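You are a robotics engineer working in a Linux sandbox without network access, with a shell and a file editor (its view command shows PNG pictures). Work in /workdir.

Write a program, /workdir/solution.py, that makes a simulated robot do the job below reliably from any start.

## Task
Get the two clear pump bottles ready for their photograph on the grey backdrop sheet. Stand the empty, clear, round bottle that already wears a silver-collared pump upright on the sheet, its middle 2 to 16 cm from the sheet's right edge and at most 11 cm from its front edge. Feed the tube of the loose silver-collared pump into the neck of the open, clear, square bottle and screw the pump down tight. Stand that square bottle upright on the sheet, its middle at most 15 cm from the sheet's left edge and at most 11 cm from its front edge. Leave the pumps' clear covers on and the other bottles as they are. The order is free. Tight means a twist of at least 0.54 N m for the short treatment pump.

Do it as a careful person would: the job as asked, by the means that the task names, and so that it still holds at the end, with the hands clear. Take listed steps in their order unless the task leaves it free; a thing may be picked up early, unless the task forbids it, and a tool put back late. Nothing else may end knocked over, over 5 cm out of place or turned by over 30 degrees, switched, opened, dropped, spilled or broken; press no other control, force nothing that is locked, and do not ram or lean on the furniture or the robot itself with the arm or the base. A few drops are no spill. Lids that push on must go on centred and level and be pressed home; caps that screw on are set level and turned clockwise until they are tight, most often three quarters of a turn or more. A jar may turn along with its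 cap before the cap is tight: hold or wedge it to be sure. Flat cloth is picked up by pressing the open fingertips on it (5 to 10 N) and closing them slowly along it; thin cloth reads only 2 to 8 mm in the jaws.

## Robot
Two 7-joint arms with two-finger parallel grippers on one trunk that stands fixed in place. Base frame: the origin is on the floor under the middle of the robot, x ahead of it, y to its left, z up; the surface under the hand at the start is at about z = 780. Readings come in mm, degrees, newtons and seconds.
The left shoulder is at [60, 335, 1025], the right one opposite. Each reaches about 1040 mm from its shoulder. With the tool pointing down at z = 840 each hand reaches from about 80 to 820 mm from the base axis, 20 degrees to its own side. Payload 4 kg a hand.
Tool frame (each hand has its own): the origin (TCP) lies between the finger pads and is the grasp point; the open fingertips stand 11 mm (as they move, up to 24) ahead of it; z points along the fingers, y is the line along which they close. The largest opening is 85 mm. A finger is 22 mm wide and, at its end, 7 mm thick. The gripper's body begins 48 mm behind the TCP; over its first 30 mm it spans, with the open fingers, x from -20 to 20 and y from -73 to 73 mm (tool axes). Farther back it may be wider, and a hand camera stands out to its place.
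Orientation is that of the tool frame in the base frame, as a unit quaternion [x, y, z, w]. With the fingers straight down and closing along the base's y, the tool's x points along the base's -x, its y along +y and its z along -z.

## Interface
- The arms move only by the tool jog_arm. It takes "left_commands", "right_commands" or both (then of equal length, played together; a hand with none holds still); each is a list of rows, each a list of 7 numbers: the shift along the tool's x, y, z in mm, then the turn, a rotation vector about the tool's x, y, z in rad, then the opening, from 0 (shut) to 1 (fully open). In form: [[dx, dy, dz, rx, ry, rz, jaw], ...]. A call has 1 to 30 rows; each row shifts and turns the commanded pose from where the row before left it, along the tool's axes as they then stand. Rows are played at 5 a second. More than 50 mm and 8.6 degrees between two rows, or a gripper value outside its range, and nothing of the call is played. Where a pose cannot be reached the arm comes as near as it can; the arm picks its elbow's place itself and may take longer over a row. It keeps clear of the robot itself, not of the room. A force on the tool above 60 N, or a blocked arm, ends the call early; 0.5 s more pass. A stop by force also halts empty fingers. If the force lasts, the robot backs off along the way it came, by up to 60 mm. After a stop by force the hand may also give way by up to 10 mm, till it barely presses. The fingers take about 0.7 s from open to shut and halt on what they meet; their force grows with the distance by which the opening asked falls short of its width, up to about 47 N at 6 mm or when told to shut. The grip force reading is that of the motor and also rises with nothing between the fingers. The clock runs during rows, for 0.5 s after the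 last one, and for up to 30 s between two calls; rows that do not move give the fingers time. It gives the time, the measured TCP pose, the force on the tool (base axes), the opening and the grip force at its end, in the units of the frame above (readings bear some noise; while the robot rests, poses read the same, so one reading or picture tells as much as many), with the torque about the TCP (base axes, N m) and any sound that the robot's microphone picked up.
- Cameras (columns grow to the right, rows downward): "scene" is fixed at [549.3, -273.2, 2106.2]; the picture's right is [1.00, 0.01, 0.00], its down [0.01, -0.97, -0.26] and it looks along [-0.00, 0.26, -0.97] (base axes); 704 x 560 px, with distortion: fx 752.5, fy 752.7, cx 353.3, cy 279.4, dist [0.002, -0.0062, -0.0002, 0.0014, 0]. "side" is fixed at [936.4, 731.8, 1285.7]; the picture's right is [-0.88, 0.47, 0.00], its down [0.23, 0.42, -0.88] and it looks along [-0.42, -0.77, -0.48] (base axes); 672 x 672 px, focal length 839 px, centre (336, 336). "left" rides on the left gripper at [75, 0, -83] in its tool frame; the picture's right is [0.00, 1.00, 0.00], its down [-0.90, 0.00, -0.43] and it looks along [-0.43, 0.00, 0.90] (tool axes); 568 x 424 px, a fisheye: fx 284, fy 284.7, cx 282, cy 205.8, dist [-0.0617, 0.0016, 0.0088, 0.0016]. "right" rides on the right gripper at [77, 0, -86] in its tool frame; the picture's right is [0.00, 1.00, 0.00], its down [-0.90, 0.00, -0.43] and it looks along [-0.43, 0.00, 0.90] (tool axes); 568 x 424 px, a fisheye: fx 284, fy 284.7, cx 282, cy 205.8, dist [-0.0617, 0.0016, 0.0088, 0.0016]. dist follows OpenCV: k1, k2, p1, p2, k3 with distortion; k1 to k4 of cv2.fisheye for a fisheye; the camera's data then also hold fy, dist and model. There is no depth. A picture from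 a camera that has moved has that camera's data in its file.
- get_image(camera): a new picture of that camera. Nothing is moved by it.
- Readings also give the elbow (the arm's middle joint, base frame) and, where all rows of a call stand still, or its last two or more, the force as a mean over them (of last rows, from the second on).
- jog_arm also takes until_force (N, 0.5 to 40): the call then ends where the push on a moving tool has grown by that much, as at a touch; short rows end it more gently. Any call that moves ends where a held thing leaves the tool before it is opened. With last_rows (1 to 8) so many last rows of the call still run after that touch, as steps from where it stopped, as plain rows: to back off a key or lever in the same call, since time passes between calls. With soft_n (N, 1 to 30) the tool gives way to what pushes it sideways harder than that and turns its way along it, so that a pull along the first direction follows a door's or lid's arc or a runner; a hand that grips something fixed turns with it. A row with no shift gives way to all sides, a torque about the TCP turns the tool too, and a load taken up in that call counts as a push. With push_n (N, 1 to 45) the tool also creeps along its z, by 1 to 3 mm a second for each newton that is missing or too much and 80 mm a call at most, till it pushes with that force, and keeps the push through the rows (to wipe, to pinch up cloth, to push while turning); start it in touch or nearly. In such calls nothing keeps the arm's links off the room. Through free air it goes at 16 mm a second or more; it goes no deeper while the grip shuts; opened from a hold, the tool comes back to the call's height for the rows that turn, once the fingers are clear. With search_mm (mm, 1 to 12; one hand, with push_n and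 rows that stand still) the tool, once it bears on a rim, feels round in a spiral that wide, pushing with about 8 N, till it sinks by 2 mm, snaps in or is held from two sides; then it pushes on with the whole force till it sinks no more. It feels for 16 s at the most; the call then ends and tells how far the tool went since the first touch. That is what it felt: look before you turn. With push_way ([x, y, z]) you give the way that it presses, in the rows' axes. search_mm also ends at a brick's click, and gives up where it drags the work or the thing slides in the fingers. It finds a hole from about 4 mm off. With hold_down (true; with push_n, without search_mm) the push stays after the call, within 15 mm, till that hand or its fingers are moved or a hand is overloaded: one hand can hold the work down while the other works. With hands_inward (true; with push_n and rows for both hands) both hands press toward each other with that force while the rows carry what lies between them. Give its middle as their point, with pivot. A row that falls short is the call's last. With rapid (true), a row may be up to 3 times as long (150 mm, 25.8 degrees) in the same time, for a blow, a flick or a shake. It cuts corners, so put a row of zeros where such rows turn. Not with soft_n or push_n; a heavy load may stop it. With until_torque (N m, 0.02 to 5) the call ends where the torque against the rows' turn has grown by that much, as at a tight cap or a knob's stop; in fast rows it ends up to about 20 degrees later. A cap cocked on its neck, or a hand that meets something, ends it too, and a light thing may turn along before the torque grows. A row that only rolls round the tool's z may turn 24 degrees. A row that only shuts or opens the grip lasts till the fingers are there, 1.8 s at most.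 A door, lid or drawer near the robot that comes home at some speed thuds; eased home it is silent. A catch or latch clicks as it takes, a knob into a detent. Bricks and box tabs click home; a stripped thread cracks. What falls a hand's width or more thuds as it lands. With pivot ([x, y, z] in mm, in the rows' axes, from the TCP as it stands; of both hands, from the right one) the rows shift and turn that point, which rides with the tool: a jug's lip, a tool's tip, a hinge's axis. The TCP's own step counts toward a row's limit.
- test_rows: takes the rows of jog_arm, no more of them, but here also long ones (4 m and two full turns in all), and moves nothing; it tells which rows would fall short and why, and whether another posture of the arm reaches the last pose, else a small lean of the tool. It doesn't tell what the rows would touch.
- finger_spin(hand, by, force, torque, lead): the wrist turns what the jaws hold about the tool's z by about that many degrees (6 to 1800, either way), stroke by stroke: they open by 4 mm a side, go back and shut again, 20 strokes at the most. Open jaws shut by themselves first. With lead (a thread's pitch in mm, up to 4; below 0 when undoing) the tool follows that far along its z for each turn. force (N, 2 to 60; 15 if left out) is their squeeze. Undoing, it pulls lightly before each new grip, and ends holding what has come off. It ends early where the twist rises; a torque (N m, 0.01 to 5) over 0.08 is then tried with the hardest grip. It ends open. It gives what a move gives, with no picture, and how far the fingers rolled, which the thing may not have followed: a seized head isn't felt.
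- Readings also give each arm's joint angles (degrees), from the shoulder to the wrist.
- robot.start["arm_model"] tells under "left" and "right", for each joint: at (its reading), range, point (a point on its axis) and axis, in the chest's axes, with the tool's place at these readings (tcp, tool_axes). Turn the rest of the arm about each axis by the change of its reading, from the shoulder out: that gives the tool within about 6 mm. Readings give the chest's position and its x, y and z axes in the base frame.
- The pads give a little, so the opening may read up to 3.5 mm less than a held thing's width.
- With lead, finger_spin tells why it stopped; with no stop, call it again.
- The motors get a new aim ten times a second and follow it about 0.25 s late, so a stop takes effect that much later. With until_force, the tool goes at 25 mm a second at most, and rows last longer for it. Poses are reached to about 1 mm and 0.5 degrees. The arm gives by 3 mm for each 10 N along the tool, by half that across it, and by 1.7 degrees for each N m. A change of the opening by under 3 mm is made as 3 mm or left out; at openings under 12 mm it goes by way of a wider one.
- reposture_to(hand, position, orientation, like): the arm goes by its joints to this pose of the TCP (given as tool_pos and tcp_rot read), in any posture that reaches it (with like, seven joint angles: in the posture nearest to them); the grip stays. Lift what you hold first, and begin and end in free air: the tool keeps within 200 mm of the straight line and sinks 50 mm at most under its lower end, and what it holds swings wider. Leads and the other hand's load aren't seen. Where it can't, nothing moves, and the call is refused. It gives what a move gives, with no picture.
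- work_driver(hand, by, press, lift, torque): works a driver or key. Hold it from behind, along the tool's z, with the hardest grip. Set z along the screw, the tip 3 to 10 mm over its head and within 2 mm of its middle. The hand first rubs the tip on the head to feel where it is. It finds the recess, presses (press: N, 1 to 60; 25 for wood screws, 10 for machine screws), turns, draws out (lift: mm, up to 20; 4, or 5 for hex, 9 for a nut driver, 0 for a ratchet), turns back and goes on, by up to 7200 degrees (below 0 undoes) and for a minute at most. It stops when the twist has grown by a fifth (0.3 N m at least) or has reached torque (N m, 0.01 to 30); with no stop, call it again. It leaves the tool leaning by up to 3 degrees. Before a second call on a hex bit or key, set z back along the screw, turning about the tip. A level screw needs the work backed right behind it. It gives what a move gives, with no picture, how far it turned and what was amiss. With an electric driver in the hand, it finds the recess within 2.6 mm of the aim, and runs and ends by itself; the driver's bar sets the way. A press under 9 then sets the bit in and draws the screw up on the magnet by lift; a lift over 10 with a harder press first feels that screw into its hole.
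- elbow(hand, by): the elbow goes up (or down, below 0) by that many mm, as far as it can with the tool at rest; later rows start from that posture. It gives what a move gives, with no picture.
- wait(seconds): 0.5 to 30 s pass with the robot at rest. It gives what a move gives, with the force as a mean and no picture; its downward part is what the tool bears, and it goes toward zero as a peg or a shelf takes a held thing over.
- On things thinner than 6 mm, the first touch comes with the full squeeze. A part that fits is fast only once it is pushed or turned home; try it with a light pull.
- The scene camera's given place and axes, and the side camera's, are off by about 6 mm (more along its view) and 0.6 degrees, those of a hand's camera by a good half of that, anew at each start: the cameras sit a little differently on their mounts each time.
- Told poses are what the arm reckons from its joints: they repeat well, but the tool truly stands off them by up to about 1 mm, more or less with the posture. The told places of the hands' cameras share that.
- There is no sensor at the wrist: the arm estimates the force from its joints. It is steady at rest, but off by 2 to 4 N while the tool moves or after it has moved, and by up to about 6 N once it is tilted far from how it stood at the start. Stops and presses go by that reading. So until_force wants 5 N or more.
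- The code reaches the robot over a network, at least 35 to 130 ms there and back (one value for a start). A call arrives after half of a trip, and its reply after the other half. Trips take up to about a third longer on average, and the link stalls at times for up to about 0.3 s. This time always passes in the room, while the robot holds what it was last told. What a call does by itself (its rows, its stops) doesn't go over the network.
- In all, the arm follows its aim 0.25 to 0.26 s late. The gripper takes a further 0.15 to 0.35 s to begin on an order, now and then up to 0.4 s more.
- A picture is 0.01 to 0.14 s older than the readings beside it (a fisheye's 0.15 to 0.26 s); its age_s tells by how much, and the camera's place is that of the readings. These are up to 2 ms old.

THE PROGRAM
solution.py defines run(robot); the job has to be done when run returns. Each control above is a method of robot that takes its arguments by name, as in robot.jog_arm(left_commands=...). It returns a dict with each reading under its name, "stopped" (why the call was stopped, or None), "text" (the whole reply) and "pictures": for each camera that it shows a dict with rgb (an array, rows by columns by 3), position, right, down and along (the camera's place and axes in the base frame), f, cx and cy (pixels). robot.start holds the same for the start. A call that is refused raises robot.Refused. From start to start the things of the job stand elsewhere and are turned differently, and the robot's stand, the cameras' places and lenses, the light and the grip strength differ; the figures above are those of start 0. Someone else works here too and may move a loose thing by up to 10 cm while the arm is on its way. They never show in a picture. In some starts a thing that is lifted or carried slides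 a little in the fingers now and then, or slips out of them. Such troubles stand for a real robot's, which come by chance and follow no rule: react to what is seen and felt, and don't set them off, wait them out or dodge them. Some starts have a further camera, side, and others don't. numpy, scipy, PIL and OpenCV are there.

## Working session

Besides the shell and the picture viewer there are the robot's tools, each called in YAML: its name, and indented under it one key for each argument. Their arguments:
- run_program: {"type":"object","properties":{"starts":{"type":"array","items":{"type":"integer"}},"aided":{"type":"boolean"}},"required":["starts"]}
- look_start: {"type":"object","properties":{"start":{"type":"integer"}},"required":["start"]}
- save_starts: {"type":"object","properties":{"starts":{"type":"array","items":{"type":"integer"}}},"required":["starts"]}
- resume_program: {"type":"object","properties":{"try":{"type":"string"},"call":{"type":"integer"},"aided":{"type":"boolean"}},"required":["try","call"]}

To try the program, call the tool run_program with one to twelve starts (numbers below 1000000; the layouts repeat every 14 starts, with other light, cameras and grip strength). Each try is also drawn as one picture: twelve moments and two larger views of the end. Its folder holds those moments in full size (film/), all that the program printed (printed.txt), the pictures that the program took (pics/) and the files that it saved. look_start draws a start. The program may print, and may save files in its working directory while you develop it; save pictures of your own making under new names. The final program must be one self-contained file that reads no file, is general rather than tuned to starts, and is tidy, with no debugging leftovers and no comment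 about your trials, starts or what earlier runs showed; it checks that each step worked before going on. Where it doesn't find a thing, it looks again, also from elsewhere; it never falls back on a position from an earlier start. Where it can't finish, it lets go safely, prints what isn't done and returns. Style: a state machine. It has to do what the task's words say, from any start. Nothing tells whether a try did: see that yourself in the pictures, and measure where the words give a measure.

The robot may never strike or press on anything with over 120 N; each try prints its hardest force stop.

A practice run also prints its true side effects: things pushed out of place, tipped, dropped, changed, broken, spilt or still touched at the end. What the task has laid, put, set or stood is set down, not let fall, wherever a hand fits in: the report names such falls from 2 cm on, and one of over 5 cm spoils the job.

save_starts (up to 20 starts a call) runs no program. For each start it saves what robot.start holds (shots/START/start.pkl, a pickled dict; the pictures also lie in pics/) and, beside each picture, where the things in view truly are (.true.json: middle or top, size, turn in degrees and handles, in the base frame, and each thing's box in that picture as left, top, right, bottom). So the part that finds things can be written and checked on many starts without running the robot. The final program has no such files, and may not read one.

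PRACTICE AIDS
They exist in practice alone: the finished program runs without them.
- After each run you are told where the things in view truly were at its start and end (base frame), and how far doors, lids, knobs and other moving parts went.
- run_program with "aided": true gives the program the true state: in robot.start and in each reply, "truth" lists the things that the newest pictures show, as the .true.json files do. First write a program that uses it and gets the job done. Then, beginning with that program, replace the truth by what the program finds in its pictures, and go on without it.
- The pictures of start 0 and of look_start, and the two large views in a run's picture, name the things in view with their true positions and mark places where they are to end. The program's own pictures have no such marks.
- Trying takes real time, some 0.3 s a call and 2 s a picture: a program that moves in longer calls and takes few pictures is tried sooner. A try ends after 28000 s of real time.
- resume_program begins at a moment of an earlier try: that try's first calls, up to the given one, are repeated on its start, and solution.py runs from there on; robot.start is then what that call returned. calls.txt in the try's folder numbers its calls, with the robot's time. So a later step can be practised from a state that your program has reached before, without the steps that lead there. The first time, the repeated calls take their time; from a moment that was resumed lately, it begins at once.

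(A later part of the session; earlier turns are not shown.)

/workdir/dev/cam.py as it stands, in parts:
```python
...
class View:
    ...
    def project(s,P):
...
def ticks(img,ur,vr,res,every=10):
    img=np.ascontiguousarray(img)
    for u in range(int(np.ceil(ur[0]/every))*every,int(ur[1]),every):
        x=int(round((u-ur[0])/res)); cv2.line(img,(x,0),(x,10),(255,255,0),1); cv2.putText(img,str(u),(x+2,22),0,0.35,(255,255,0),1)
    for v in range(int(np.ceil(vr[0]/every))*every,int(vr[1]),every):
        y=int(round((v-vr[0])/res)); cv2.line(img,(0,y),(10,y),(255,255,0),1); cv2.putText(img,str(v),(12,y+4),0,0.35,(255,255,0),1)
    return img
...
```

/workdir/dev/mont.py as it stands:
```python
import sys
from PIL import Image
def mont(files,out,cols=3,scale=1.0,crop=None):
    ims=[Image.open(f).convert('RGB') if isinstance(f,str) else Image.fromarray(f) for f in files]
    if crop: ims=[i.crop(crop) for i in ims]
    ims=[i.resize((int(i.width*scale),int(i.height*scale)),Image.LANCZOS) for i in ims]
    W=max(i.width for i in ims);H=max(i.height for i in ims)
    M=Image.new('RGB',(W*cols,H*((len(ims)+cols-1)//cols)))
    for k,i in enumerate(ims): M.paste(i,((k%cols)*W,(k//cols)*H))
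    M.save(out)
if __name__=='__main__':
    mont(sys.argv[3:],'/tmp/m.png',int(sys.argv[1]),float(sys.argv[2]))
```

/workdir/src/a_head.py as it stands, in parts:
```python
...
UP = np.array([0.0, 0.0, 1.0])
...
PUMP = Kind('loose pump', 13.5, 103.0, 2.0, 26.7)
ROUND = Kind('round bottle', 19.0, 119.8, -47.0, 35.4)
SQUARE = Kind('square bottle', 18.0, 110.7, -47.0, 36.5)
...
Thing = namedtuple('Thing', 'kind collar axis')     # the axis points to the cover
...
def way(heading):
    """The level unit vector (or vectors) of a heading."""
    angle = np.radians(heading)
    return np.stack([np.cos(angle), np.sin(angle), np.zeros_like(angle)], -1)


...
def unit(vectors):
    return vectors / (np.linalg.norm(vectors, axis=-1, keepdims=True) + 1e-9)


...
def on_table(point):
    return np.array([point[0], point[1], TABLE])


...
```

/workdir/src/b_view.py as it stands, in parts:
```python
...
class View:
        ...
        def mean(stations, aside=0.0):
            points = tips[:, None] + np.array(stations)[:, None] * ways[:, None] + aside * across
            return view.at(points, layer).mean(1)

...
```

run_program:
  starts: [6,7,9,10,11,12,13,14]
  aided: true

```text
start 6: the program ran to its end; ended at 116 s after 71 calls; force stops 0; side effects: none; picture: runs/013_start6/film.png
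truly, at the start (base frame, mm): round bottle middle [808.0, -134.0, 799.0], turned 103.0 degrees; backdrop's right end top [768.0, -265.0, 780.0], turned -90.0 degrees; square bottle middle [600.0, 16.0, 838.0], turned -29.0 degrees; backdrop's left end top [768.0, 168.0, 780.0], turned -90.0 degrees; overcap middle [537.0, -204.0, 793.0], turned -90.0 degrees; clear square bottle pump head middle [535.0, -204.0, 793.0], slid to -0.0 (shut 0.0, open 5.0); short treatment pump middle [603.0, -204.0, 793.0], turned -90.0 degrees; round bottle middle [767.0, 11.0, 799.0], turned 2.0 degrees
truly, at the end (base frame, mm): round bottle middle [808.0, -134.0, 799.0], turned 103.0 degrees; backdrop's right end top [768.0, -265.0, 780.0], turned -90.0 degrees; square bottle middle [569.0, 29.0, 838.0], turned -71.0 degrees; backdrop's left end top [768.0, 168.0, 780.0], turned -90.0 degrees; overcap middle [569.0, 29.0, 919.0], turned 105.0 degrees; clear square bottle pump head middle [569.0, 28.0, 921.0], slid to -0.0 (shut 0.0, open 5.0); short treatment pump middle [569.0, 29.0, 853.0], turned 105.0 degrees; round bottle middle [767.0, 11.0, 799.0], turned 2.0 degrees; round bottle middle [805.0, 11.0, 799.0], turned 2.0 degrees; round bottle middle [843.0, 12.0, 799.0], turned 1.0 degrees; round bottle middle [880.0, 14.0, 799.0], turned -179.0 degrees; treatment pump middle [818.0, -131.0, 799.0], turned 103.0 degrees; slim bottle middle [845.0, 310.0, 854.0], turned -90.0 degrees; clear round bottle pump head middle [889.0, -115.0, 799.0], slid to -0.0 (shut 0.0, open 5.0); overcap middle [887.0, -116.0, 799.0], turned 103.0 degrees; overcap middle [840.0, 445.0, 946.0], turned -90.0 degrees
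truly, parts that move: clear square bottle pump head slides from 0 (shut) to 5 (open) mm: -0 at the start, -0 to -0 on the way, -0 at the end; brown slim bottle pump head slides from 0 (shut) to 5 (open) mm: -0 at the start, -0 to -0 on the way, -0 at the end; clear round bottle pump head slides from 0 (shut) to 5 (open) mm: -0 at the start, -0 to -0 on the way, -0 at the end
t79 feed_tube SETBACK the right hand fell short
t86 let_go SETBACK the left hand fell short
t94 survey SETBACK reposture_to was refused: it found no way there; nothing moved
t104 survey SETBACK the left hand fell short
t112 survey SETBACK the left hand fell short
t116 let_go SETBACK the right hand fell short
Not done. t=116

start 7: the program ran to its end; ended at 217 s after 115 calls; force stops 0; side effects: none; picture: runs/013_start7/film.png
truly, at the start (base frame, mm): round bottle middle [758.0, -84.0, 799.0], turned 103.0 degrees; backdrop's right end top [718.0, -215.0, 780.0], turned -90.0 degrees; square bottle middle [569.0, 60.0, 838.0], turned -134.0 degrees; backdrop's left end top [718.0, 218.0, 780.0], turned -90.0 degrees; overcap middle [487.0, -171.0, 794.0], turned -89.0 degrees; clear square bottle pump head middle [485.0, -171.0, 794.0], slid to -0.0 (shut 0.0, open 5.0); short treatment pump middle [553.0, -171.0, 794.0], turned -89.0 degrees; round bottle middle [717.0, 61.0, 799.0], turned 2.0 degrees
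truly, at the end (base frame, mm): round bottle middle [709.0, -225.0, 843.0], turned 56.0 degrees; backdrop's right end top [718.0, -215.0, 780.0], turned -90.0 degrees; square bottle middle [719.0, 218.0, 838.0], turned -130.0 degrees; backdrop's left end top [718.0, 218.0, 780.0], turned -90.0 degrees; overcap middle [709.0, -225.0, 923.0], turned 56.0 degrees; clear round bottle pump head middle [709.0, -224.0, 925.0], slid to -0.0 (shut 0.0, open 5.0); overcap middle [719.0, 218.0, 915.0], turned -100.0 degrees; clear square bottle pump head middle [719.0, 218.0, 917.0], slid to -0.0 (shut 0.0, open 5.0); treatment pump middle [709.0, -225.0, 853.0], turned 56.0 degrees; short treatment pump middle [719.0, 218.0, 849.0], turned -100.0 degrees; round bottle middle [717.0, 61.0, 799.0], turned 2.0 degrees; round bottle middle [755.0, 61.0, 799.0], turned 2.0 degrees; round bottle middle [793.0, 62.0, 799.0], turned 1.0 degrees; slim bottle middle [795.0, 360.0, 854.0], turned -90.0 degrees; round bottle middle [830.0, 64.0, 799.0], turned -179.0 degrees; overcap middle [827.0, -497.0, 927.0], turned -90.0 degrees
truly, parts that move: clear square bottle pump head slides from 0 (shut) to 5 (open) mm: -0 at the start, -0 to -0 on the way, -0 at the end; brown slim bottle pump head slides from 0 (shut) to 5 (open) mm: -0 at the start, -0 to -0 on the way, -0 at the end; clear round bottle pump head slides from 0 (shut) to 5 (open) mm: -0 at the start, -0 to -0 on the way, -0 at the end; clear lotion sample bottle pump head slides from 0 (shut) to 5 (open) mm: -0 at the start, -0 to -0 on the way, -0 at the end
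Both bottles stand ready on the sheet. t=217

start 9: the program ran to its end; ended at 224 s after 115 calls; force stops 0; side effects: none; picture: runs/013_start9/film.png
truly, at the start (base frame, mm): round bottle middle [758.0, -84.0, 799.0], turned 103.0 degrees; backdrop's right end top [718.0, -215.0, 780.0], turned -90.0 degrees; square bottle middle [575.0, 68.0, 838.0], turned -74.0 degrees; backdrop's left end top [718.0, 218.0, 780.0], turned -90.0 degrees; overcap middle [487.0, -171.0, 794.0], turned -89.0 degrees; clear square bottle pump head middle [485.0, -171.0, 794.0], slid to -0.0 (shut 0.0, open 5.0); short treatment pump middle [553.0, -171.0, 794.0], turned -89.0 degrees; round bottle middle [717.0, 61.0, 799.0], turned 2.0 degrees; round bottle middle [755.0, 61.0, 799.0], turned 2.0 degrees
truly, at the end (base frame, mm): round bottle middle [718.0, -214.0, 843.0], turned 57.0 degrees; backdrop's right end top [718.0, -215.0, 780.0], turned -90.0 degrees; square bottle middle [716.0, 219.0, 838.0], turned -40.0 degrees; backdrop's left end top [718.0, 218.0, 780.0], turned -90.0 degrees; overcap middle [718.0, -214.0, 923.0], turned 57.0 degrees; clear round bottle pump head middle [717.0, -214.0, 925.0], slid to -0.0 (shut 0.0, open 5.0); overcap middle [716.0, 219.0, 915.0], turned -109.0 degrees; clear square bottle pump head middle [716.0, 219.0, 917.0], slid to -0.0 (shut 0.0, open 5.0); treatment pump middle [718.0, -214.0, 853.0], turned 57.0 degrees; short treatment pump middle [716.0, 219.0, 849.0], turned -109.0 degrees; round bottle middle [717.0, 61.0, 799.0], turned 2.0 degrees; round bottle middle [755.0, 61.0, 799.0], turned 2.0 degrees; round bottle middle [793.0, 62.0, 799.0], turned 1.0 degrees; slim bottle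 middle [795.0, 360.0, 854.0], turned -90.0 degrees; round bottle middle [830.0, 64.0, 799.0], turned -179.0 degrees; overcap middle [827.0, -497.0, 927.0], turned -90.0 degrees
truly, parts that move: clear square bottle pump head slides from 0 (shut) to 5 (open) mm: -0 at the start, -0 to -0 on the way, -0 at the end; brown slim bottle pump head slides from 0 (shut) to 5 (open) mm: -0 at the start, -0 to -0 on the way, -0 at the end; clear round bottle pump head slides from 0 (shut) to 5 (open) mm: -0 at the start, -0 to -0 on the way, -0 at the end; clear lotion sample bottle pump head slides from 0 (shut) to 5 (open) mm: -0 at the start, -0 to -0 on the way, -0 at the end
Both bottles stand ready on the sheet. t=223

start 10: the program ran to its end; ended at 117 s after 73 calls; force stops 0; side effects: none; picture: runs/013_start10/film.png
truly, at the start (base frame, mm): round bottle middle [758.0, -84.0, 799.0], turned 103.0 degrees; backdrop's right end top [718.0, -215.0, 780.0], turned -90.0 degrees; square bottle middle [571.0, 68.0, 838.0], turned 26.0 degrees; backdrop's left end top [718.0, 218.0, 780.0], turned -90.0 degrees; overcap middle [487.0, -154.0, 793.0], turned -90.0 degrees; clear square bottle pump head middle [485.0, -154.0, 793.0], slid to -0.0 (shut 0.0, open 5.0); short treatment pump middle [553.0, -154.0, 793.0], turned -90.0 degrees; round bottle middle [717.0, 61.0, 799.0], turned 2.0 degrees; round bottle middle [755.0, 61.0, 799.0], turned 2.0 degrees; round bottle middle [793.0, 62.0, 799.0], turned 1.0 degrees
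truly, at the end (base frame, mm): round bottle middle [758.0, -84.0, 799.0], turned 103.0 degrees; backdrop's right end top [718.0, -215.0, 780.0], turned -90.0 degrees; square bottle middle [563.0, 28.0, 838.0], turned 20.0 degrees; backdrop's left end top [718.0, 218.0, 780.0], turned -90.0 degrees; overcap middle [559.0, 19.0, 928.0], turned 104.0 degrees; clear square bottle pump head middle [559.0, 18.0, 930.0], slid to -0.0 (shut 0.0, open 5.0); short treatment pump middle [564.0, 29.0, 863.0], turned 104.0 degrees; round bottle middle [717.0, 61.0, 799.0], turned 2.0 degrees; round bottle middle [755.0, 61.0, 799.0], turned 2.0 degrees; round bottle middle [793.0, 62.0, 799.0], turned 1.0 degrees; treatment pump middle [768.0, -81.0, 799.0], turned 103.0 degrees; round bottle middle [830.0, 64.0, 799.0], turned -179.0 degrees; clear round bottle pump head middle [839.0, -65.0, 799.0], slid to -0.0 (shut 0.0, open 5.0); overcap middle [837.0, -66.0, 799.0], turned 103.0 degrees; slim bottle middle [795.0, 360.0, 854.0], turned -90.0 degrees; slim bottle middle [785.0, 425.0, 854.0], turned -90.0 degrees
truly, parts that move: clear square bottle pump head slides from 0 (shut) to 5 (open) mm: -0 at the start, -0 to -0 on the way, -0 at the end; brown slim bottle pump head slides from 0 (shut) to 5 (open) mm: -0 at the start, -0 to -0 on the way, -0 at the end; clear round bottle pump head slides from 0 (shut) to 5 (open) mm: -0 at the start, -0 to -0 on the way, -0 at the end
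t78 feed_tube SETBACK the right hand fell short
t86 let_go SETBACK the left hand fell short
t94 survey SETBACK reposture_to was refused: it found no way there; nothing moved
t102 survey SETBACK the left hand fell short
t109 survey SETBACK the left hand fell short
Not done. t=117

start 11: the program ran to its end; ended at 221 s after 115 calls; force stops 0; side effects: none; picture: runs/013_start11/film.png
truly, at the start (base frame, mm): round bottle middle [758.0, -84.0, 799.0], turned 103.0 degrees; backdrop's right end top [718.0, -215.0, 780.0], turned -90.0 degrees; square bottle middle [577.0, 70.0, 838.0], turned -90.0 degrees; backdrop's left end top [718.0, 218.0, 780.0], turned -90.0 degrees; clear square bottle pump head middle [485.0, -171.0, 794.0], slid to -0.0 (shut 0.0, open 5.0); overcap middle [487.0, -171.0, 794.0], turned -89.0 degrees; short treatment pump middle [553.0, -171.0, 794.0], turned -89.0 degrees; treatment pump middle [768.0, -81.0, 799.0], turned 103.0 degrees; drip tray middle [775.0, -445.0, 791.0], turned -90.0 degrees; overcap middle [827.0, -497.0, 927.0], turned -90.0 degrees; clear lotion sample bottle pump head middle [827.0, -497.0, 929.0], slid to -0.0 (shut 0.0, open 5.0); round bottle middle [717.0, 61.0, 799.0], turned 2.0 degrees; treatment pump middle [827.0, -497.0, 857.0], turned -90.0 degrees
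truly, at the end (base frame, mm): round bottle middle [717.0, -215.0, 843.0], turned 56.0 degrees; backdrop's right end top [718.0, -215.0, 780.0], turned -90.0 degrees; square bottle middle [718.0, 219.0, 838.0], turned -40.0 degrees; backdrop's left end top [718.0, 218.0, 780.0], turned -90.0 degrees; overcap middle [717.0, -215.0, 924.0], turned 56.0 degrees; clear round bottle pump head middle [717.0, -215.0, 925.0], slid to -0.0 (shut 0.0, open 5.0); overcap middle [718.0, 219.0, 915.0], turned -110.0 degrees; clear square bottle pump head middle [718.0, 219.0, 917.0], slid to -0.0 (shut 0.0, open 5.0); treatment pump middle [717.0, -215.0, 853.0], turned 56.0 degrees; short treatment pump middle [718.0, 219.0, 849.0], turned -110.0 degrees; round bottle middle [717.0, 61.0, 799.0], turned 2.0 degrees; round bottle middle [755.0, 61.0, 799.0], turned 2.0 degrees; round bottle middle [793.0, 62.0, 799.0], turned 1.0 degrees; slim bottle middle [795.0, 360.0, 854.0], turned -90.0 degrees; round bottle middle [830.0, 64.0, 799.0], turned -179.0 degrees; overcap middle [827.0, -497.0, 927.0], turned -90.0 degrees
truly, parts that move: clear square bottle pump head slides from 0 (shut) to 5 (open) mm: -0 at the start, -0 to -0 on the way, -0 at the end; clear lotion sample bottle pump head slides from 0 (shut) to 5 (open) mm: -0 at the start, -0 to -0 on the way, -0 at the end; clear round bottle pump head slides from 0 (shut) to 5 (open) mm: -0 at the start, -0 to -0 on the way, -0 at the end
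Both bottles stand ready on the sheet. t=220

start 12: the program ran to its end; ended at 139 s after 99 calls; force stops 1, the hardest at 64 N; side effects: none; picture: runs/013_start12/film.png
truly, at the start (base frame, mm): round bottle middle [708.0, -134.0, 799.0], turned 103.0 degrees; backdrop's right end top [668.0, -265.0, 780.0], turned -90.0 degrees; square bottle middle [514.0, 7.0, 838.0], turned 20.0 degrees; backdrop's left end top [668.0, 168.0, 780.0], turned -90.0 degrees; short treatment pump middle [503.0, -221.0, 794.0], turned -89.0 degrees; clear square bottle pump head middle [435.0, -221.0, 794.0], slid to -0.0 (shut 0.0, open 5.0); overcap middle [437.0, -221.0, 794.0], turned -89.0 degrees; round bottle middle [667.0, 11.0, 799.0], turned 2.0 degrees; overcap middle [777.0, -547.0, 927.0], turned -90.0 degrees; clear lotion sample bottle pump head middle [777.0, -547.0, 929.0], slid to -0.0 (shut 0.0, open 5.0); treatment pump middle [718.0, -131.0, 799.0], turned 103.0 degrees; round bottle middle [705.0, 11.0, 799.0], turned 2.0 degrees; slim bottle middle [745.0, 310.0, 854.0], turned -90.0 degrees
truly, at the end (base frame, mm): round bottle middle [708.0, -134.0, 799.0], turned 103.0 degrees; backdrop's right end top [668.0, -265.0, 780.0], turned -90.0 degrees; square bottle middle [512.0, 29.0, 838.0], turned 20.0 degrees; backdrop's left end top [668.0, 168.0, 780.0], turned -90.0 degrees; overcap middle [530.0, 34.0, 934.0], turned 32.0 degrees; clear square bottle pump head middle [530.0, 34.0, 936.0], slid to -0.0 (shut 0.0, open 5.0); short treatment pump middle [512.0, 30.0, 870.0], turned 32.0 degrees; round bottle middle [667.0, 11.0, 799.0], turned 2.0 degrees; round bottle middle [705.0, 11.0, 799.0], turned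 2.0 degrees; round bottle middle [743.0, 12.0, 799.0], turned 1.0 degrees; round bottle middle [780.0, 14.0, 799.0], turned -179.0 degrees; treatment pump middle [718.0, -131.0, 799.0], turned 103.0 degrees; clear round bottle pump head middle [789.0, -115.0, 799.0], slid to -0.0 (shut 0.0, open 5.0); overcap middle [787.0, -115.0, 799.0], turned 103.0 degrees; slim bottle middle [745.0, 310.0, 854.0], turned -90.0 degrees; slim bottle middle [735.0, 375.0, 854.0], turned -90.0 degrees
truly, parts that move: clear square bottle pump head slides from 0 (shut) to 5 (open) mm: -0 at the start, -0 to -0 on the way, -0 at the end; clear lotion sample bottle pump head slides from 0 (shut) to 5 (open) mm: -0 at the start, -0 to -0 on the way, -0 at the end; brown slim bottle pump head slides from 0 (shut) to 5 (open) mm: -0 at the start, -0 to -0 on the way, -0 at the end; clear round bottle pump head slides from 0 (shut) to 5 (open) mm: -0 at the start, -0 to -0 on the way, -0 at the end
t50 feed_tube SETBACK the right hand fell short
t61 let_go SETBACK the left hand fell short
t68 survey SETBACK reposture_to was refused: it found no way there; nothing moved
t111 make_room MOVED short treatment pump [18.  6. -2.] now [530.0, 34.0, 869.0] 36.0 7 hands [3, 342]
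t111 make_room MOVED square bottle [7. 2. 1.] now [520.0, 31.0, 839.0] 20.0 7 hands [36, 368]
t111 make_room SETBACK something is in the way to the square bottle
t119 let_go MOVED short treatment pump [-18.  -4.   1.] now [511.0, 30.0, 870.0] 32.0 16 hands [126, 343]
t119 let_go MOVED square bottle [-7. -2. -1.] now [512.0, 29.0, 838.0] 20.0 0 hands [155, 367]
t131 make_room SETBACK something is in the way to the square bottle
Not done. t=139

start 13: the program ran to its end; ended at 221 s after 115 calls; force stops 0; side effects: none; picture: runs/013_start13/film.png
truly, at the start (base frame, mm): round bottle middle [758.0, -84.0, 799.0], turned 103.0 degrees; backdrop's right end top [718.0, -215.0, 780.0], turned -90.0 degrees; square bottle middle [540.0, 39.0, 838.0], turned 141.0 degrees; backdrop's left end top [718.0, 218.0, 780.0], turned -90.0 degrees; overcap middle [487.0, -171.0, 794.0], turned -89.0 degrees; clear square bottle pump head middle [485.0, -171.0, 794.0], slid to -0.0 (shut 0.0, open 5.0); short treatment pump middle [553.0, -171.0, 794.0], turned -89.0 degrees; round bottle middle [717.0, 61.0, 799.0], turned 2.0 degrees; round bottle middle [755.0, 61.0, 799.0], turned 2.0 degrees
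truly, at the end (base frame, mm): round bottle middle [718.0, -215.0, 843.0], turned 55.0 degrees; backdrop's right end top [718.0, -215.0, 780.0], turned -90.0 degrees; square bottle middle [719.0, 216.0, 838.0], turned 140.0 degrees; backdrop's left end top [718.0, 218.0, 780.0], turned -90.0 degrees; overcap middle [718.0, -215.0, 923.0], turned 55.0 degrees; clear round bottle pump head middle [718.0, -215.0, 925.0], slid to -0.0 (shut 0.0, open 5.0); overcap middle [719.0, 216.0, 915.0], turned -109.0 degrees; clear square bottle pump head middle [719.0, 216.0, 917.0], slid to -0.0 (shut 0.0, open 5.0); treatment pump middle [718.0, -215.0, 853.0], turned 55.0 degrees; short treatment pump middle [719.0, 216.0, 849.0], turned -109.0 degrees; round bottle middle [717.0, 61.0, 799.0], turned 2.0 degrees; round bottle middle [755.0, 61.0, 799.0], turned 2.0 degrees; round bottle middle [793.0, 62.0, 799.0], turned 1.0 degrees; slim bottle middle [795.0, 360.0, 854.0], turned -90.0 degrees; round bottle middle [830.0, 64.0, 799.0], turned -179.0 degrees; overcap middle [827.0, -497.0, 927.0], turned -90.0 degrees
truly, parts that move: clear square bottle pump head slides from 0 (shut) to 5 (open) mm: -0 at the start, -0 to -0 on the way, -0 at the end; brown slim bottle pump head slides from 0 (shut) to 5 (open) mm: -0 at the start, -0 to -0 on the way, -0 at the end; clear round bottle pump head slides from 0 (shut) to 5 (open) mm: -0 at the start, -0 to -0 on the way, -0 at the end; clear lotion sample bottle pump head slides from 0 (shut) to 5 (open) mm: -0 at the start, -0 to -0 on the way, -0 at the end
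Both bottles stand ready on the sheet. t=221

start 14: the program ran to its end; ended at 223 s after 115 calls; force stops 0; side effects: none; picture: runs/013_start14/film.png
truly, at the start (base frame, mm): round bottle middle [758.0, -34.0, 799.0], turned 103.0 degrees; backdrop's right end top [718.0, -165.0, 780.0], turned -90.0 degrees; square bottle middle [567.0, 110.0, 838.0], turned 72.0 degrees; backdrop's left end top [718.0, 268.0, 780.0], turned -90.0 degrees; short treatment pump middle [553.0, -104.0, 793.0], turned -90.0 degrees; clear square bottle pump head middle [485.0, -104.0, 793.0], slid to -0.0 (shut 0.0, open 5.0); overcap middle [487.0, -104.0, 793.0], turned -90.0 degrees; round bottle middle [717.0, 111.0, 799.0], turned 2.0 degrees; overcap middle [827.0, -447.0, 927.0], turned -90.0 degrees; clear lotion sample bottle pump head middle [827.0, -447.0, 929.0], slid to -0.0 (shut 0.0, open 5.0); drip tray middle [775.0, -395.0, 791.0], turned -90.0 degrees; treatment pump middle [827.0, -447.0, 857.0], turned -90.0 degrees; round bottle middle [755.0, 111.0, 799.0], turned 2.0 degrees; slim bottle middle [795.0, 410.0, 854.0], turned -90.0 degrees; treatment pump middle [768.0, -31.0, 799.0], turned 103.0 degrees; slim bottle middle [785.0, 475.0, 854.0], turned -90.0 degrees
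truly, at the end (base frame, mm): round bottle middle [718.0, -164.0, 843.0], turned 56.0 degrees; backdrop's right end top [718.0, -165.0, 780.0], turned -90.0 degrees; square bottle middle [718.0, 269.0, 838.0], turned 50.0 degrees; backdrop's left end top [718.0, 268.0, 780.0], turned -90.0 degrees; overcap middle [718.0, -164.0, 924.0], turned 56.0 degrees; clear round bottle pump head middle [718.0, -164.0, 925.0], slid to -0.0 (shut 0.0, open 5.0); treatment pump middle [718.0, -164.0, 853.0], turned 56.0 degrees; overcap middle [718.0, 269.0, 915.0], turned -41.0 degrees; clear square bottle pump head middle [718.0, 269.0, 917.0], slid to -0.0 (shut 0.0, open 5.0); short treatment pump middle [718.0, 269.0, 849.0], turned -41.0 degrees; round bottle middle [717.0, 111.0, 799.0], turned 2.0 degrees; round bottle middle [755.0, 111.0, 799.0], turned 2.0 degrees; round bottle middle [793.0, 112.0, 799.0], turned 1.0 degrees; round bottle middle [830.0, 114.0, 799.0], turned -179.0 degrees; overcap middle [827.0, -447.0, 927.0], turned -90.0 degrees; clear lotion sample bottle pump head middle [827.0, -447.0, 929.0], slid to -0.0 (shut 0.0, open 5.0)
truly, parts that move: clear square bottle pump head slides from 0 (shut) to 5 (open) mm: -0 at the start, -0 to -0 on the way, -0 at the end; clear lotion sample bottle pump head slides from 0 (shut) to 5 (open) mm: -0 at the start, -0 to -0 on the way, -0 at the end; clear round bottle pump head slides from 0 (shut) to 5 (open) mm: -0 at the start, -0 to -0 on the way, -0 at the end
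Both bottles stand ready on the sheet. t=223
```

```bash
cd /workdir; for s in 6 10 12; do echo START $s; grep -v -E "pic|in hand square" runs/013_start$s/log.txt | cut -c1-190 | sed -n '/== hold_square/,/== survey/p' | head -42; echo; done; grep -E "^t.* l .*|make_room|let_go" runs/013_start12/log.txt | tail -22 | cut -c1-200
```

```text
START 6
== hold_square
t27 l [552.6  82.1 849.9] -70 10 F [-4.0, 0.1, 4.3] gap 70.5 J [-49, 100, -73, 113, -7, 4, 113]   
t28 l [568.4  33.5 835.1] -70 10 F [-4.2, 2.1, 3.5] gap 70.5 J [-42, 103, -74, 109, -6, 0, 113]   
t30 l [568.3  33.6 835.1] -70 10 F [-4.2, 2.1, 3.4] gap 36.4 J [-42, 103, -74, 109, -6, 0, 113]   
== fetch_pump
t34 r [ 633.9 -204.2  906.9] 180 90 F [1.4, -0.6, -0.5] gap 60.5 J [-13, 58, -64, 65, 51, 83, 138]   
t36 r [ 542.4 -203.1  837.6] 180 110 F [0.9, -1.9, 0.3] gap 60.5 J [-16, 43, -52, 113, 74, 42, 97]   
t37 r [ 554.  -203.2  806.4] 180 110 F [0.6, -2.0, 0.9] gap 60.5 J [-14, 47, -49, 112, 79, 40, 94]   
t39 r [ 553.9 -203.7  806.5] 180 110 F [0.5, -1.9, 0.4] gap 26.4 J [-14, 47, -49, 112, 79, 40, 94]   
t44 r [ 568.5 -101.1 1014.9] 63 29 F [0.0, -2.5, -2.1] gap 26.4 J [-46, 51, -75, 112, -9, 10, 70]   
      in hand short treatment pump [-41.8   0.1  27.5] 138.0 11
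t45 r [ 569.7  -89.9 1030.7] 50 20 F [0.4, -1.7, -1.9] gap 26.4 J [-46, 55, -80, 125, -11, -19, 67]   
      in hand short treatment pump [-41.7   0.1  27.6] 125.0 2
== feed_tube
t46 r [ 557.    22.8 1022.3] 30 20 F [0.9, -1.1, -1.1] gap 26.4 J [-2, 41, -61, 127, -34, -59, 49]   
      in hand short treatment pump [-41.2  -0.1  28.2] 105.0 2
tip [-4.9 -1.8 -0.2] [-7.3  3.8 -0.2] 1.01 0.81
t48 r [ 564.9   18.  1010.6] 30 20 F [0.5, -0.8, -0.2] gap 26.4 J [-2, 43, -60, 127, -31, -60, 48]   
      in hand short treatment pump [-41.8  -0.   27.5] 105.0 2
tip [ 1.2  0.4 -1.8] [ 0.4  0.8 -1.8] 0.94 0.82
t49 r [ 563.    17.4 1013.3] 30 20 F [0.7, -0.6, -1.2] gap 26.4 J [-3, 42, -60, 127, -32, -59, 48]   
      in hand short treatment pump [-42.3   0.3  27.8] 105.0 2
t53 r [557.9  22.3 919.8] 30 20 F [0.4, -1.8, -1.0] gap 26.4 J [4, 58, -52, 130, -20, -75, 44]   
      in hand short treatment pump [-41.9  -0.1  27.5] 105.0 2
t72 r [557.7  22.2 901.8] 30 19 F [0.8, -2.7, 6.4] gap 26.4 J [7, 59, -47, 130, -17, -77, 40]   
      in hand short treatment pump [-41.7  -0.5  28.6] 105.0 0
t74 r [557.6  22.2 901.7] 30 19 F [0.2, -1.2, -0.9] gap 50.4 J [7, 59, -47, 130, -17, -77, 40]   
t79 r [568.7  30.  959.9] 120 90 F [1.3, -1.3, -0.6] gap 50.4 J [32, 49, -10, 48, 7, 84, 81]   
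!! t79 feed_tube SETBACK the right hand fell short
== let_go
t82 r [568.5  29.6 960.4] 120 90 F [1.4, -1.3, -0.9] gap 70.5 J [31, 49, -10, 48, 7, 84, 81]   
t83 r [568.5  30.1 995.6] 120 90 F [1.4, -1.0, -0.9] gap 70.5 J [32, 48, -10, 43, 7, 89, 81]   
t84 l [568.5  33.6 835.1] -70 10 F [-4.1, 0.0, 3.9] gap 69.9 J [-42, 103, -74, 109, -5, 0, 112]   
t86 l [568.3  34.7 986.9] -70 10 F [-3.3, 0.5, -21.6] gap 69.2 J [-42, 82, -82, 113, -14, -1, 99]   
!! t86 let_go SETBACK the left hand fell short
== let_go
t88 r [ 569.6   30.7 1013.8] 120 89 F [0.5, -2.7, 22.8] gap 72.4 J [32, 47, -10, 42, 7, 91, 82]   
t90 r [ 570.3   30.9 1014.2] 120 90 F [1.5, -1.6, 22.7] gap 72.4 J [32, 48, -10, 40, 7, 92, 82]   
t90 l [568.   34.4 987.3] -70 10 F [-4.0, -0.3, -21.0] gap 69.2 J [-42, 82, -83, 114, -14, -1, 99]   
t91 l [568.7  34.6 991.6] -70 10 F [-3.4, 1.6, -27.5] gap 69.2 J [-42, 81, -83, 113, -14, -1, 98]   
== survey

START 10
== hold_square
t25 l [544.2  81.1 849.5] -70 10 F [2.4, 1.2, -1.8] gap 70.4 J [-50, 99, -72, 114, -21, 3, 127]   
t27 l [560.6  34.  834.4] -70 10 F [3.0, 1.1, -1.5] gap 70.4 J [-43, 104, -75, 111, -19, -1, 127]   
t29 l [560.4  34.4 834.6] -70 10 F [3.4, 0.9, -1.8] gap 36.0 J [-43, 103, -75, 111, -19, -1, 127]   
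== fetch_pump
t32 r [ 583.4 -153.8  906.9] 180 90 F [-0.7, 0.1, 0.5] gap 60.4 J [-3, 47, -43, 74, 32, 71, 139]   
t34 r [ 492.6 -154.   836.8] 180 110 F [-2.5, -1.6, 1.5] gap 60.4 J [8, 32, -28, 118, 61, 28, 96]   
t36 r [ 503.9 -153.7  807.1] 180 110 F [-1.4, -0.3, 1.2] gap 60.4 J [11, 36, -23, 118, 68, 24, 90]   
t37 r [ 503.8 -153.8  807.2] 180 110 F [-1.3, -0.3, 1.2] gap 26.4 J [11, 36, -23, 118, 68, 24, 90]   
t42 r [ 556.3  -98.4 1014.2] 63 29 F [-1.6, 0.8, 2.7] gap 26.0 J [-45, 45, -69, 115, -48, 13, 106]   
      in hand short treatment pump [-43.2  -0.1  21.5] 139.0 17
t44 r [ 561.9  -90.7 1030.6] 50 20 F [-2.6, -0.3, 3.7] gap 26.0 J [-47, 67, -92, 126, -41, -28, 103]   
      in hand short treatment pump [-42.8  -0.3  21.5] 125.0 8
== feed_tube
t45 r [ 550.    22.4 1022.2] 30 20 F [-2.1, -1.1, 2.9] gap 26.0 J [-7, 53, -76, 127, -38, -71, 64]   
      in hand short treatment pump [-43.4  -0.2  21.8] 105.0 8
tip [-19.   -6.9   0.2] [-16.9  -5.6   0.2] 0.78 0.71
t46 r [ 569.9   28.5 1011.4] 30 20 F [-3.3, -0.7, 3.5] gap 26.0 J [-6, 55, -74, 125, -35, -69, 64]   
      in hand short treatment pump [-43.4  -0.3  22.2] 105.0 7
tip [ 1.6  0.6 -1.8] [ 3.1  2.  -1.8] 0.9 0.78
t48 r [ 566.3   28.4 1013.4] 30 20 F [-2.5, 1.1, 3.0] gap 26.0 J [-7, 54, -75, 125, -36, -68, 64]   
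      in hand short treatment pump [-43.6   0.2  21.8] 105.0 8
t52 r [550.7  21.6 920.2] 30 20 F [-1.1, -0.5, 5.0] gap 26.0 J [-1, 68, -65, 130, -21, -83, 57]   
      in hand short treatment pump [-43.3  -0.1  22.1] 105.0 3
t70 r [553.8  17.8 911.2] 31 19 F [2.3, 2.0, 11.1] gap 26.0 J [-1, 67, -60, 131, -16, -81, 53]   
      in hand short treatment pump [-42.3   0.1  22.2] 106.0 2
t72 r [554.3  18.8 912. ] 31 19 F [-3.1, 0.7, 4.1] gap 50.0 J [-1, 67, -60, 131, -16, -81, 53]   
t78 r [558.7  28.3 959.9] 120 90 F [-1.5, -0.3, 1.5] gap 50.0 J [25, 50, -28, 50, 21, 85, 74]   
!! t78 feed_tube SETBACK the right hand fell short
== let_go
t82 r [558.7  28.3 960. ] 120 90 F [-1.4, 0.1, 0.8] gap 70.0 J [25, 50, -28, 50, 21, 85, 74]   
t82 r [558.3  28.3 994.9] 120 90 F [-1.0, -1.3, 0.4] gap 70.0 J [26, 48, -28, 47, 20, 89, 75]   
t84 l [560.7  34.3 834.5] -70 10 F [2.4, 0.7, -1.8] gap 70.0 J [-43, 103, -75, 111, -19, -1, 126]   
t86 l [564.5  38.3 986.5] -69 10 F [7.8, 5.6, -21.5] gap 69.6 J [-42, 83, -83, 115, -26, -3, 113]   
!! t86 let_go SETBACK the left hand fell short
== let_go
t88 r [ 558.5   28.8 1009.8] 120 89 F [-3.4, -5.4, 21.4] gap 71.6 J [25, 47, -28, 46, 20, 89, 75]   
t89 r [ 558.9   28.3 1009.9] 120 89 F [-4.3, -3.6, 20.3] gap 71.6 J [25, 48, -28, 45, 20, 90, 75]   
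t90 l [563.9  37.4 987.2] -70 10 F [7.8, 4.6, -20.8] gap 70.0 J [-42, 83, -84, 115, -26, -2, 112]   
t91 l [564.1  37.7 992.3] -69 10 F [6.6, 4.7, -26.0] gap 70.0 J [-42, 83, -84, 115, -26, -2, 112]   
== survey

START 12
== hold_square
t26 l [493.9  80.9 850.5] -70 10 F [1.5, 0.8, -0.9] gap 70.4 J [-54, 104, -73, 123, -29, -5, 140]   
t28 l [511.   34.  834.3] -70 10 F [-0.3, 1.1, -1.2] gap 70.4 J [-46, 109, -76, 120, -26, -10, 139]   
t29 l [511.   33.8 834.4] -70 10 F [-0.1, 1.1, -0.9] gap 35.8 J [-46, 109, -76, 120, -26, -10, 139]   
== fetch_pump
t33 r [ 533.5 -221.1  908.4] 180 90 F [-1.2, 0.6, 0.2] gap 60.5 J [-23, 51, -69, 89, 48, 75, 128]   
t35 r [ 443.1 -220.6  836.1] 180 110 F [-0.8, 0.2, 0.6] gap 60.5 J [-16, 34, -51, 131, 82, 34, 81]   
t37 r [ 454.  -221.6  807.4] 180 110 F [-0.4, -1.0, 0.4] gap 60.5 J [-13, 38, -47, 130, 91, 34, 73]   
t38 r [ 453.9 -221.7  807.6] 180 110 F [-0.5, -1.0, 0.5] gap 27.2 J [-13, 38, -47, 130, 91, 34, 73]   
t43 r [ 507.4 -103.8 1015.3] 63 29 F [-2.0, -0.1, -1.8] gap 27.2 J [-53, 49, -81, 123, -11, 4, 70]   
      in hand short treatment pump [-40.8  -0.2  30.1] 67.0 9
t44 r [ 518.2  -90.1 1031. ] 50 20 F [-1.3, -1.1, -1.7] gap 27.2 J [-48, 52, -83, 134, -10, -26, 63]   
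      in hand short treatment pump [-41.1  -0.2  30.2] 54.0 0
== feed_tube
t46 r [ 501.7   23.  1022.3] 30 20 F [-0.9, -3.3, -3.1] gap 27.2 J [2, 40, -64, 133, -39, -68, 47]   
      in hand short treatment pump [-41.5  -0.1  30.1] 34.0 0
tip [3.8 1.4 7.8] [0.8 6.  7.8] 0.84 0.79
t47 r [ 502.3   18.2 1008.5] 30 20 F [-0.6, -0.4, -0.1] gap 27.2 J [2, 42, -64, 135, -37, -71, 46]   
      in hand short treatment pump [-40.9  -0.2  29.3] 34.0 0
tip [ 4.7  1.7 -3.2] [ 3.   2.7 -3.2] 1.02 0.76
t49 r [ 499.4   17.6 1012.4] 30 20 F [0.0, -1.9, -2.4] gap 27.2 J [2, 42, -64, 135, -37, -71, 46]   
      in hand short treatment pump [-40.9  -0.4  29.3] 34.0 0
tip [1.9 0.7 0. ] [0.6 2.8 0. ] 0.97 0.85
t50 r [ 502.1   16.9 1010.5] 30 20 F [-1.7, -1.8, -0.7] gap 27.2 J [2, 42, -64, 135, -37, -70, 46]   
      in hand short treatment pump [-40.7  -0.1  29.8] 34.0 0
!! t50 feed_tube SETBACK the right hand fell short
== let_go
      in hand short treatment pump [-40.9   0.   29.8] 34.0 0
t55 r [508.2  25.9 950.5] 30 21 F [-3.7, -4.3, -0.8] gap 27.2 J [8, 52, -57, 135, -30, -79, 43]   
      in hand short treatment pump [-41.4  -0.2  30.4] 34.0 1
t57 r [509.4  25.7 950.9] 30 20 F [-0.9, -2.8, -1.4] gap 70.1 J [8, 53, -57, 135, -29, -80, 43]   
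t58 r [509.8  25.8 995. ] 30 20 F [-0.5, -1.8, -3.3] gap 70.1 J [4, 45, -62, 134, -35, -73, 46]   
t59 l [510.8  33.8 834.5] -70 10 F [0.7, 1.1, -0.1] gap 70.1 J [-46, 109, -76, 120, -26, -10, 139]   
t61 l [512.   35.1 986.8] -70 10 F [0.2, 3.6, -23.6] gap 70.1 J [-44, 89, -89, 125, -38, -13, 127]   
!! t61 let_go SETBACK the left hand fell short
== let_go
t64 r [ 510.8   26.8 1007.8] 30 20 F [-0.5, -4.8, 19.4] gap 70.1 J [2, 44, -64, 133, -36, -70, 45]   
t65 r [ 511.2   27.2 1008.3] 30 20 F [-1.0, -5.2, 19.9] gap 70.4 J [3, 43, -63, 133, -37, -70, 47]   
t66 l [512.2  35.3 986.8] -70 9 F [0.9, 3.3, -23.3] gap 70.1 J [-44, 89, -89, 125, -37, -13, 127]   
t67 l [512.3  35.8 991.4] -70 9 F [0.3, 4.8, -30.8] gap 70.1 J [-44, 89, -89, 124, -38, -13, 126]   
== survey

== make_room
t107 l [512.6  29.7 929.5] -161 90 F [0.6, -0.1, -1.1] gap 70.1 J [22, 39, -20, 75, 13, 69, 118]   
t108 l [513.7  29.1 908.8] -161 90 F [0.6, -1.2, -0.5] gap 70.1 J [23, 40, -20, 77, 14, 65, 117]   
t111 l [513.5  29.  874. ] -161 90 F [1.7, 0.1, 0.1] gap 70.1 J [23, 42, -19, 80, 15, 60, 116] stopped in row 9 (left hand): the force on the tool changed by as much as was asked; the c  
!! t111 make_room MOVED short treatment pump [18.  6. -2.] now [530.0, 34.0, 869.0] 36.0 7 hands [3, 342]
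!! t111 make_room MOVED square bottle [7. 2. 1.] now [520.0, 31.0, 839.0] 20.0 7 hands [36, 368]
!! t111 make_room SETBACK something is in the way to the square bottle
== let_go
t117 l [512.9  28.2 874.3] -161 90 F [1.2, 0.2, -0.4] gap 70.1 J [23, 42, -19, 80, 15, 60, 116]   
t119 l [513.1  28.8 994.1] -161 90 F [0.2, -1.3, -0.9] gap 70.1 J [22, 36, -22, 68, 13, 78, 119]   
!! t119 let_go MOVED short treatment pump [-18.  -4.   1.] now [511.0, 30.0, 870.0] 32.0 16 hands [126, 343]
!! t119 let_go MOVED square bottle [-7. -2. -1.] now [512.0, 29.0, 838.0] 20.0 0 hands [155, 367]
t121 l [ 581.7  140.2 1094.4] -180 102 F [0.4, -0.5, -1.0] gap 85.1 J [8, 28, -25, 65, 18, 80, 148]   
t122 l [ 599.   139.5 1129.5] -180 122 F [0.8, -0.9, -2.2] gap 85.1 J [10, 16, -23, 82, 27, 57, 139]   
== make_room
t129 l [511.6  29.3 929.7] -160 90 F [0.6, 0.8, -0.8] gap 70.1 J [23, 38, -19, 75, 12, 68, 118]   
t130 l [511.9  28.4 907.9] -160 90 F [0.3, -0.3, -1.1] gap 70.1 J [24, 40, -18, 77, 13, 65, 117]   
t131 l [512.8  28.2 899.9] -160 90 F [1.4, 0.6, -0.3] gap 70.1 J [24, 40, -18, 78, 14, 63, 116] stopped in row 4 (left hand): the force on the tool changed by as much as was asked; the c  
!! t131 make_room SETBACK something is in the way to the square bottle
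== let_go
t137 l [512.3  28.8 900. ] -160 90 F [1.0, 0.3, -0.2] gap 70.1 J [23, 40, -18, 78, 14, 63, 116]   
t139 l [512.9  29.2 995.1] -160 90 F [0.8, -1.0, -0.9] gap 70.1 J [23, 36, -20, 68, 12, 78, 118]   
```

```bash
cd /workdir/src; cat > data.py <<'E'
import pickle,glob,os,sys,time
sys.path.insert(0,'/workdir/dev')
from mont import mont
from cam import ticks
def LOG(*a): pass
for _f in ('a_head','b_view','c_hand','d_job'): exec(open('/workdir/src/%s.py'%_f).read())
NAMES = {PUMP: 'short treatment pump', ROUND: 'round bottle', SQUARE: 'square bottle'}
def true_thing(T,kind):
    t = T[NAMES[kind]]; c = np.array(t['centre'], float)
    tilt = math.radians(t['tilt']); axis = way(t['yaw'] - 90.) * math.sin(tilt) + UP * math.cos(tilt)
    head = T.get('clear round bottle pump head' if kind == ROUND else 'clear square bottle pump head')
    if head and 60 < np.linalg.norm(np.array(head['centre']) - c) < 90 and (t['tilt']>0): axis = unit(np.array(head['centre']) - c)
    if t['tilt'] > 70: axis = unit(axis * [1, 1, 0])
    return Thing(kind, c + axis * {PUMP: 42.3, ROUND: 57.3, SQUARE: 52.7}[kind], axis)
def load(f):
    d=pickle.load(open(f,'rb')); c=d['cam']
    v=View(d,d['pose_'+c][1]@d['mount_'+c]) if c in('left','right') else View(d)
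    v.d=d; v.T=d['truth']; v.name=f.split('/')[-2][4:]+'/'+f.split('/')[-1][:4]
    return v
def files(pat,runs='01[1-9]*'):
    return sorted(glob.glob(f'/workdir/runs/{runs}/p*_{pat}.pkl'))
def rect(v,o,u,w,ur,wr,res,layer=None):
    a=np.arange(*ur,res); b=np.arange(*wr,res)
    uv=v.project(o+a[None,:,None]*u+b[:,None,None]*w).astype(np.float32)
    im=cv2.remap(v.rgb if layer is None else layer,uv[...,0],uv[...,1],cv2.INTER_CUBIC)
    return np.clip(im,0,255).astype(np.uint8) if layer is None else im
def dots(v,P,scale=3,half=70,col=(0,255,0),img=None):
    uv=v.project(P); c=np.round((uv.min(0)+uv.max(0))/2).astype(int)
    im=cv2.getRectSubPix(np.clip(v.rgb,0,255).astype(np.uint8) if img is None else img,(2*half+1,2*half+1),(float(c[0]),float(c[1])))
    im=cv2.resize(im,None,fx=scale,fy=scale,interpolation=cv2.INTER_CUBIC)
    for p in (uv-c+half+.5)*scale-.5: cv2.circle(im,tuple(np.round(p).astype(int)),1 if scale>2.5 else 0,col,-1)
    return im
E
cat > /tmp/t2.py <<'E'
exec(open('/workdir/src/data.py').read())
ims=[]
for f in [files('screw_left','013_start7')[1],files('stand_square_left','013_start9')[1],files('fetch_pump_right','013_start9')[0],files('stand_lying_right','013_start11')[0],files('stand_lying_right','013_start11')[3]]:
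    v=load(f); kind=ROUND if 'lying' in f else PUMP; t=true_thing(v.T,kind)
    n=unit(np.cross(t.axis,t.collar-v.pos))
    ims.append(ticks(rect(v,t.collar,n,-t.axis,(-22,22),(-44,40),.14),(-22,22),(-44,40),.14,5))
    print(np.degrees(np.arccos(unit(v.pos-t.collar-25*t.axis)@t.axis)),np.linalg.norm(v.pos-t.collar))
mont(ims,'/tmp/m.png',5,1)
E
python3 /tmp/t2.py
```

```text
84.24976060763015 80.18328617560097
78.55081161568565 155.88805319026034
95.33695648562897 206.79091010791146
95.73792424706365 197.86679034512304
70.02760540289746 148.78738930005363
```

View /tmp/m.png

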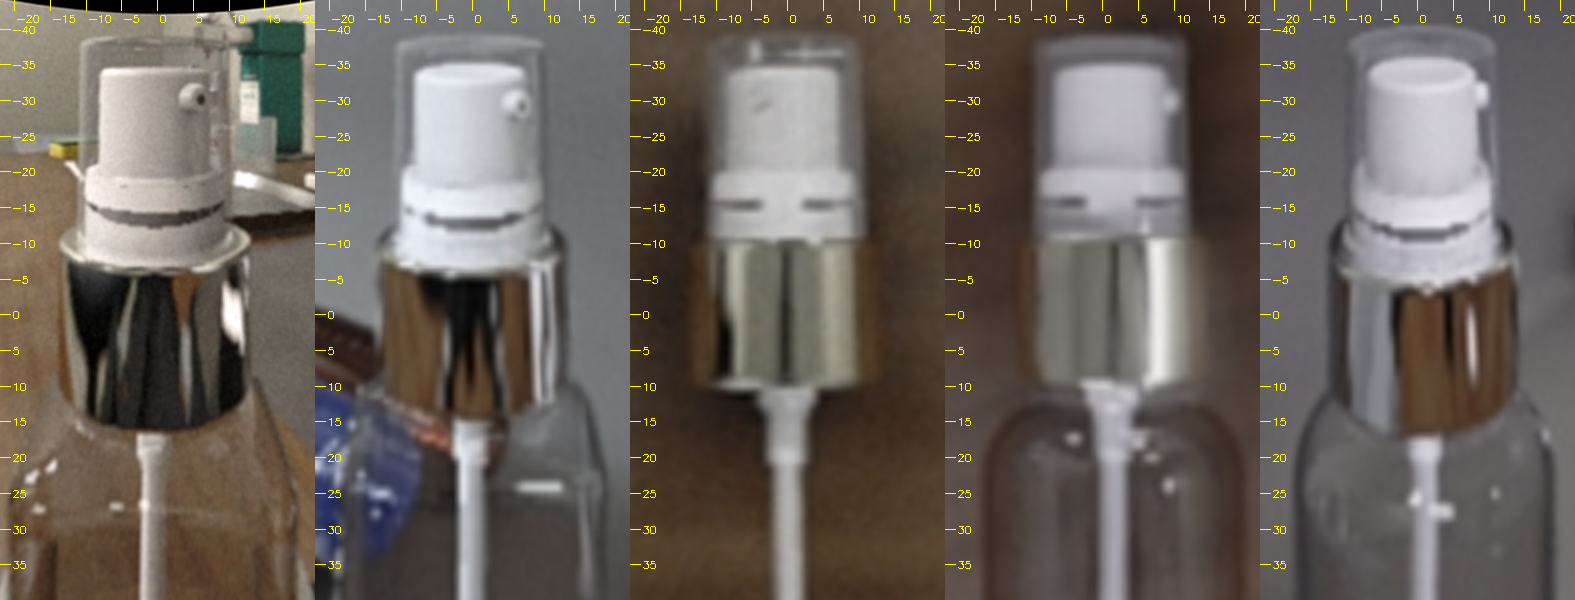

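```bash
cat > /tmp/t3.py <<'E'
exec(open('/workdir/src/data.py').read())
ims=[]
for run in ['013_start7','013_start12','012_start5']:
  for f,sc,half in [(files('survey_left',run)[0],4,38),(files('survey_right',run)[0],4,38),(files('fetch_square_left',run)[0],2.4,64),(files('hold_square_left',run)[0],1.45,106)]:
    v=load(f); t=v.T['square bottle']; c=on_table(t['centre'])
    ims.append(dots(v,np.array([c,c+116*UP]),sc,half))
    g=np.log(cv2.GaussianBlur(v.rgb.mean(2),(0,0),.8)+10); g=g-cv2.GaussianBlur(g,(0,0),3)
    if len(ims)%5==1: ims.append(dots(v,np.array([c,c+116*UP]),sc,half,img=np.dstack([np.clip(128+g*1500,0,255).astype(np.uint8)]*3)))
mont(ims,'/tmp/m.png',5,1)
E
python3 /tmp/t3.py
```

```text
(no output)
```

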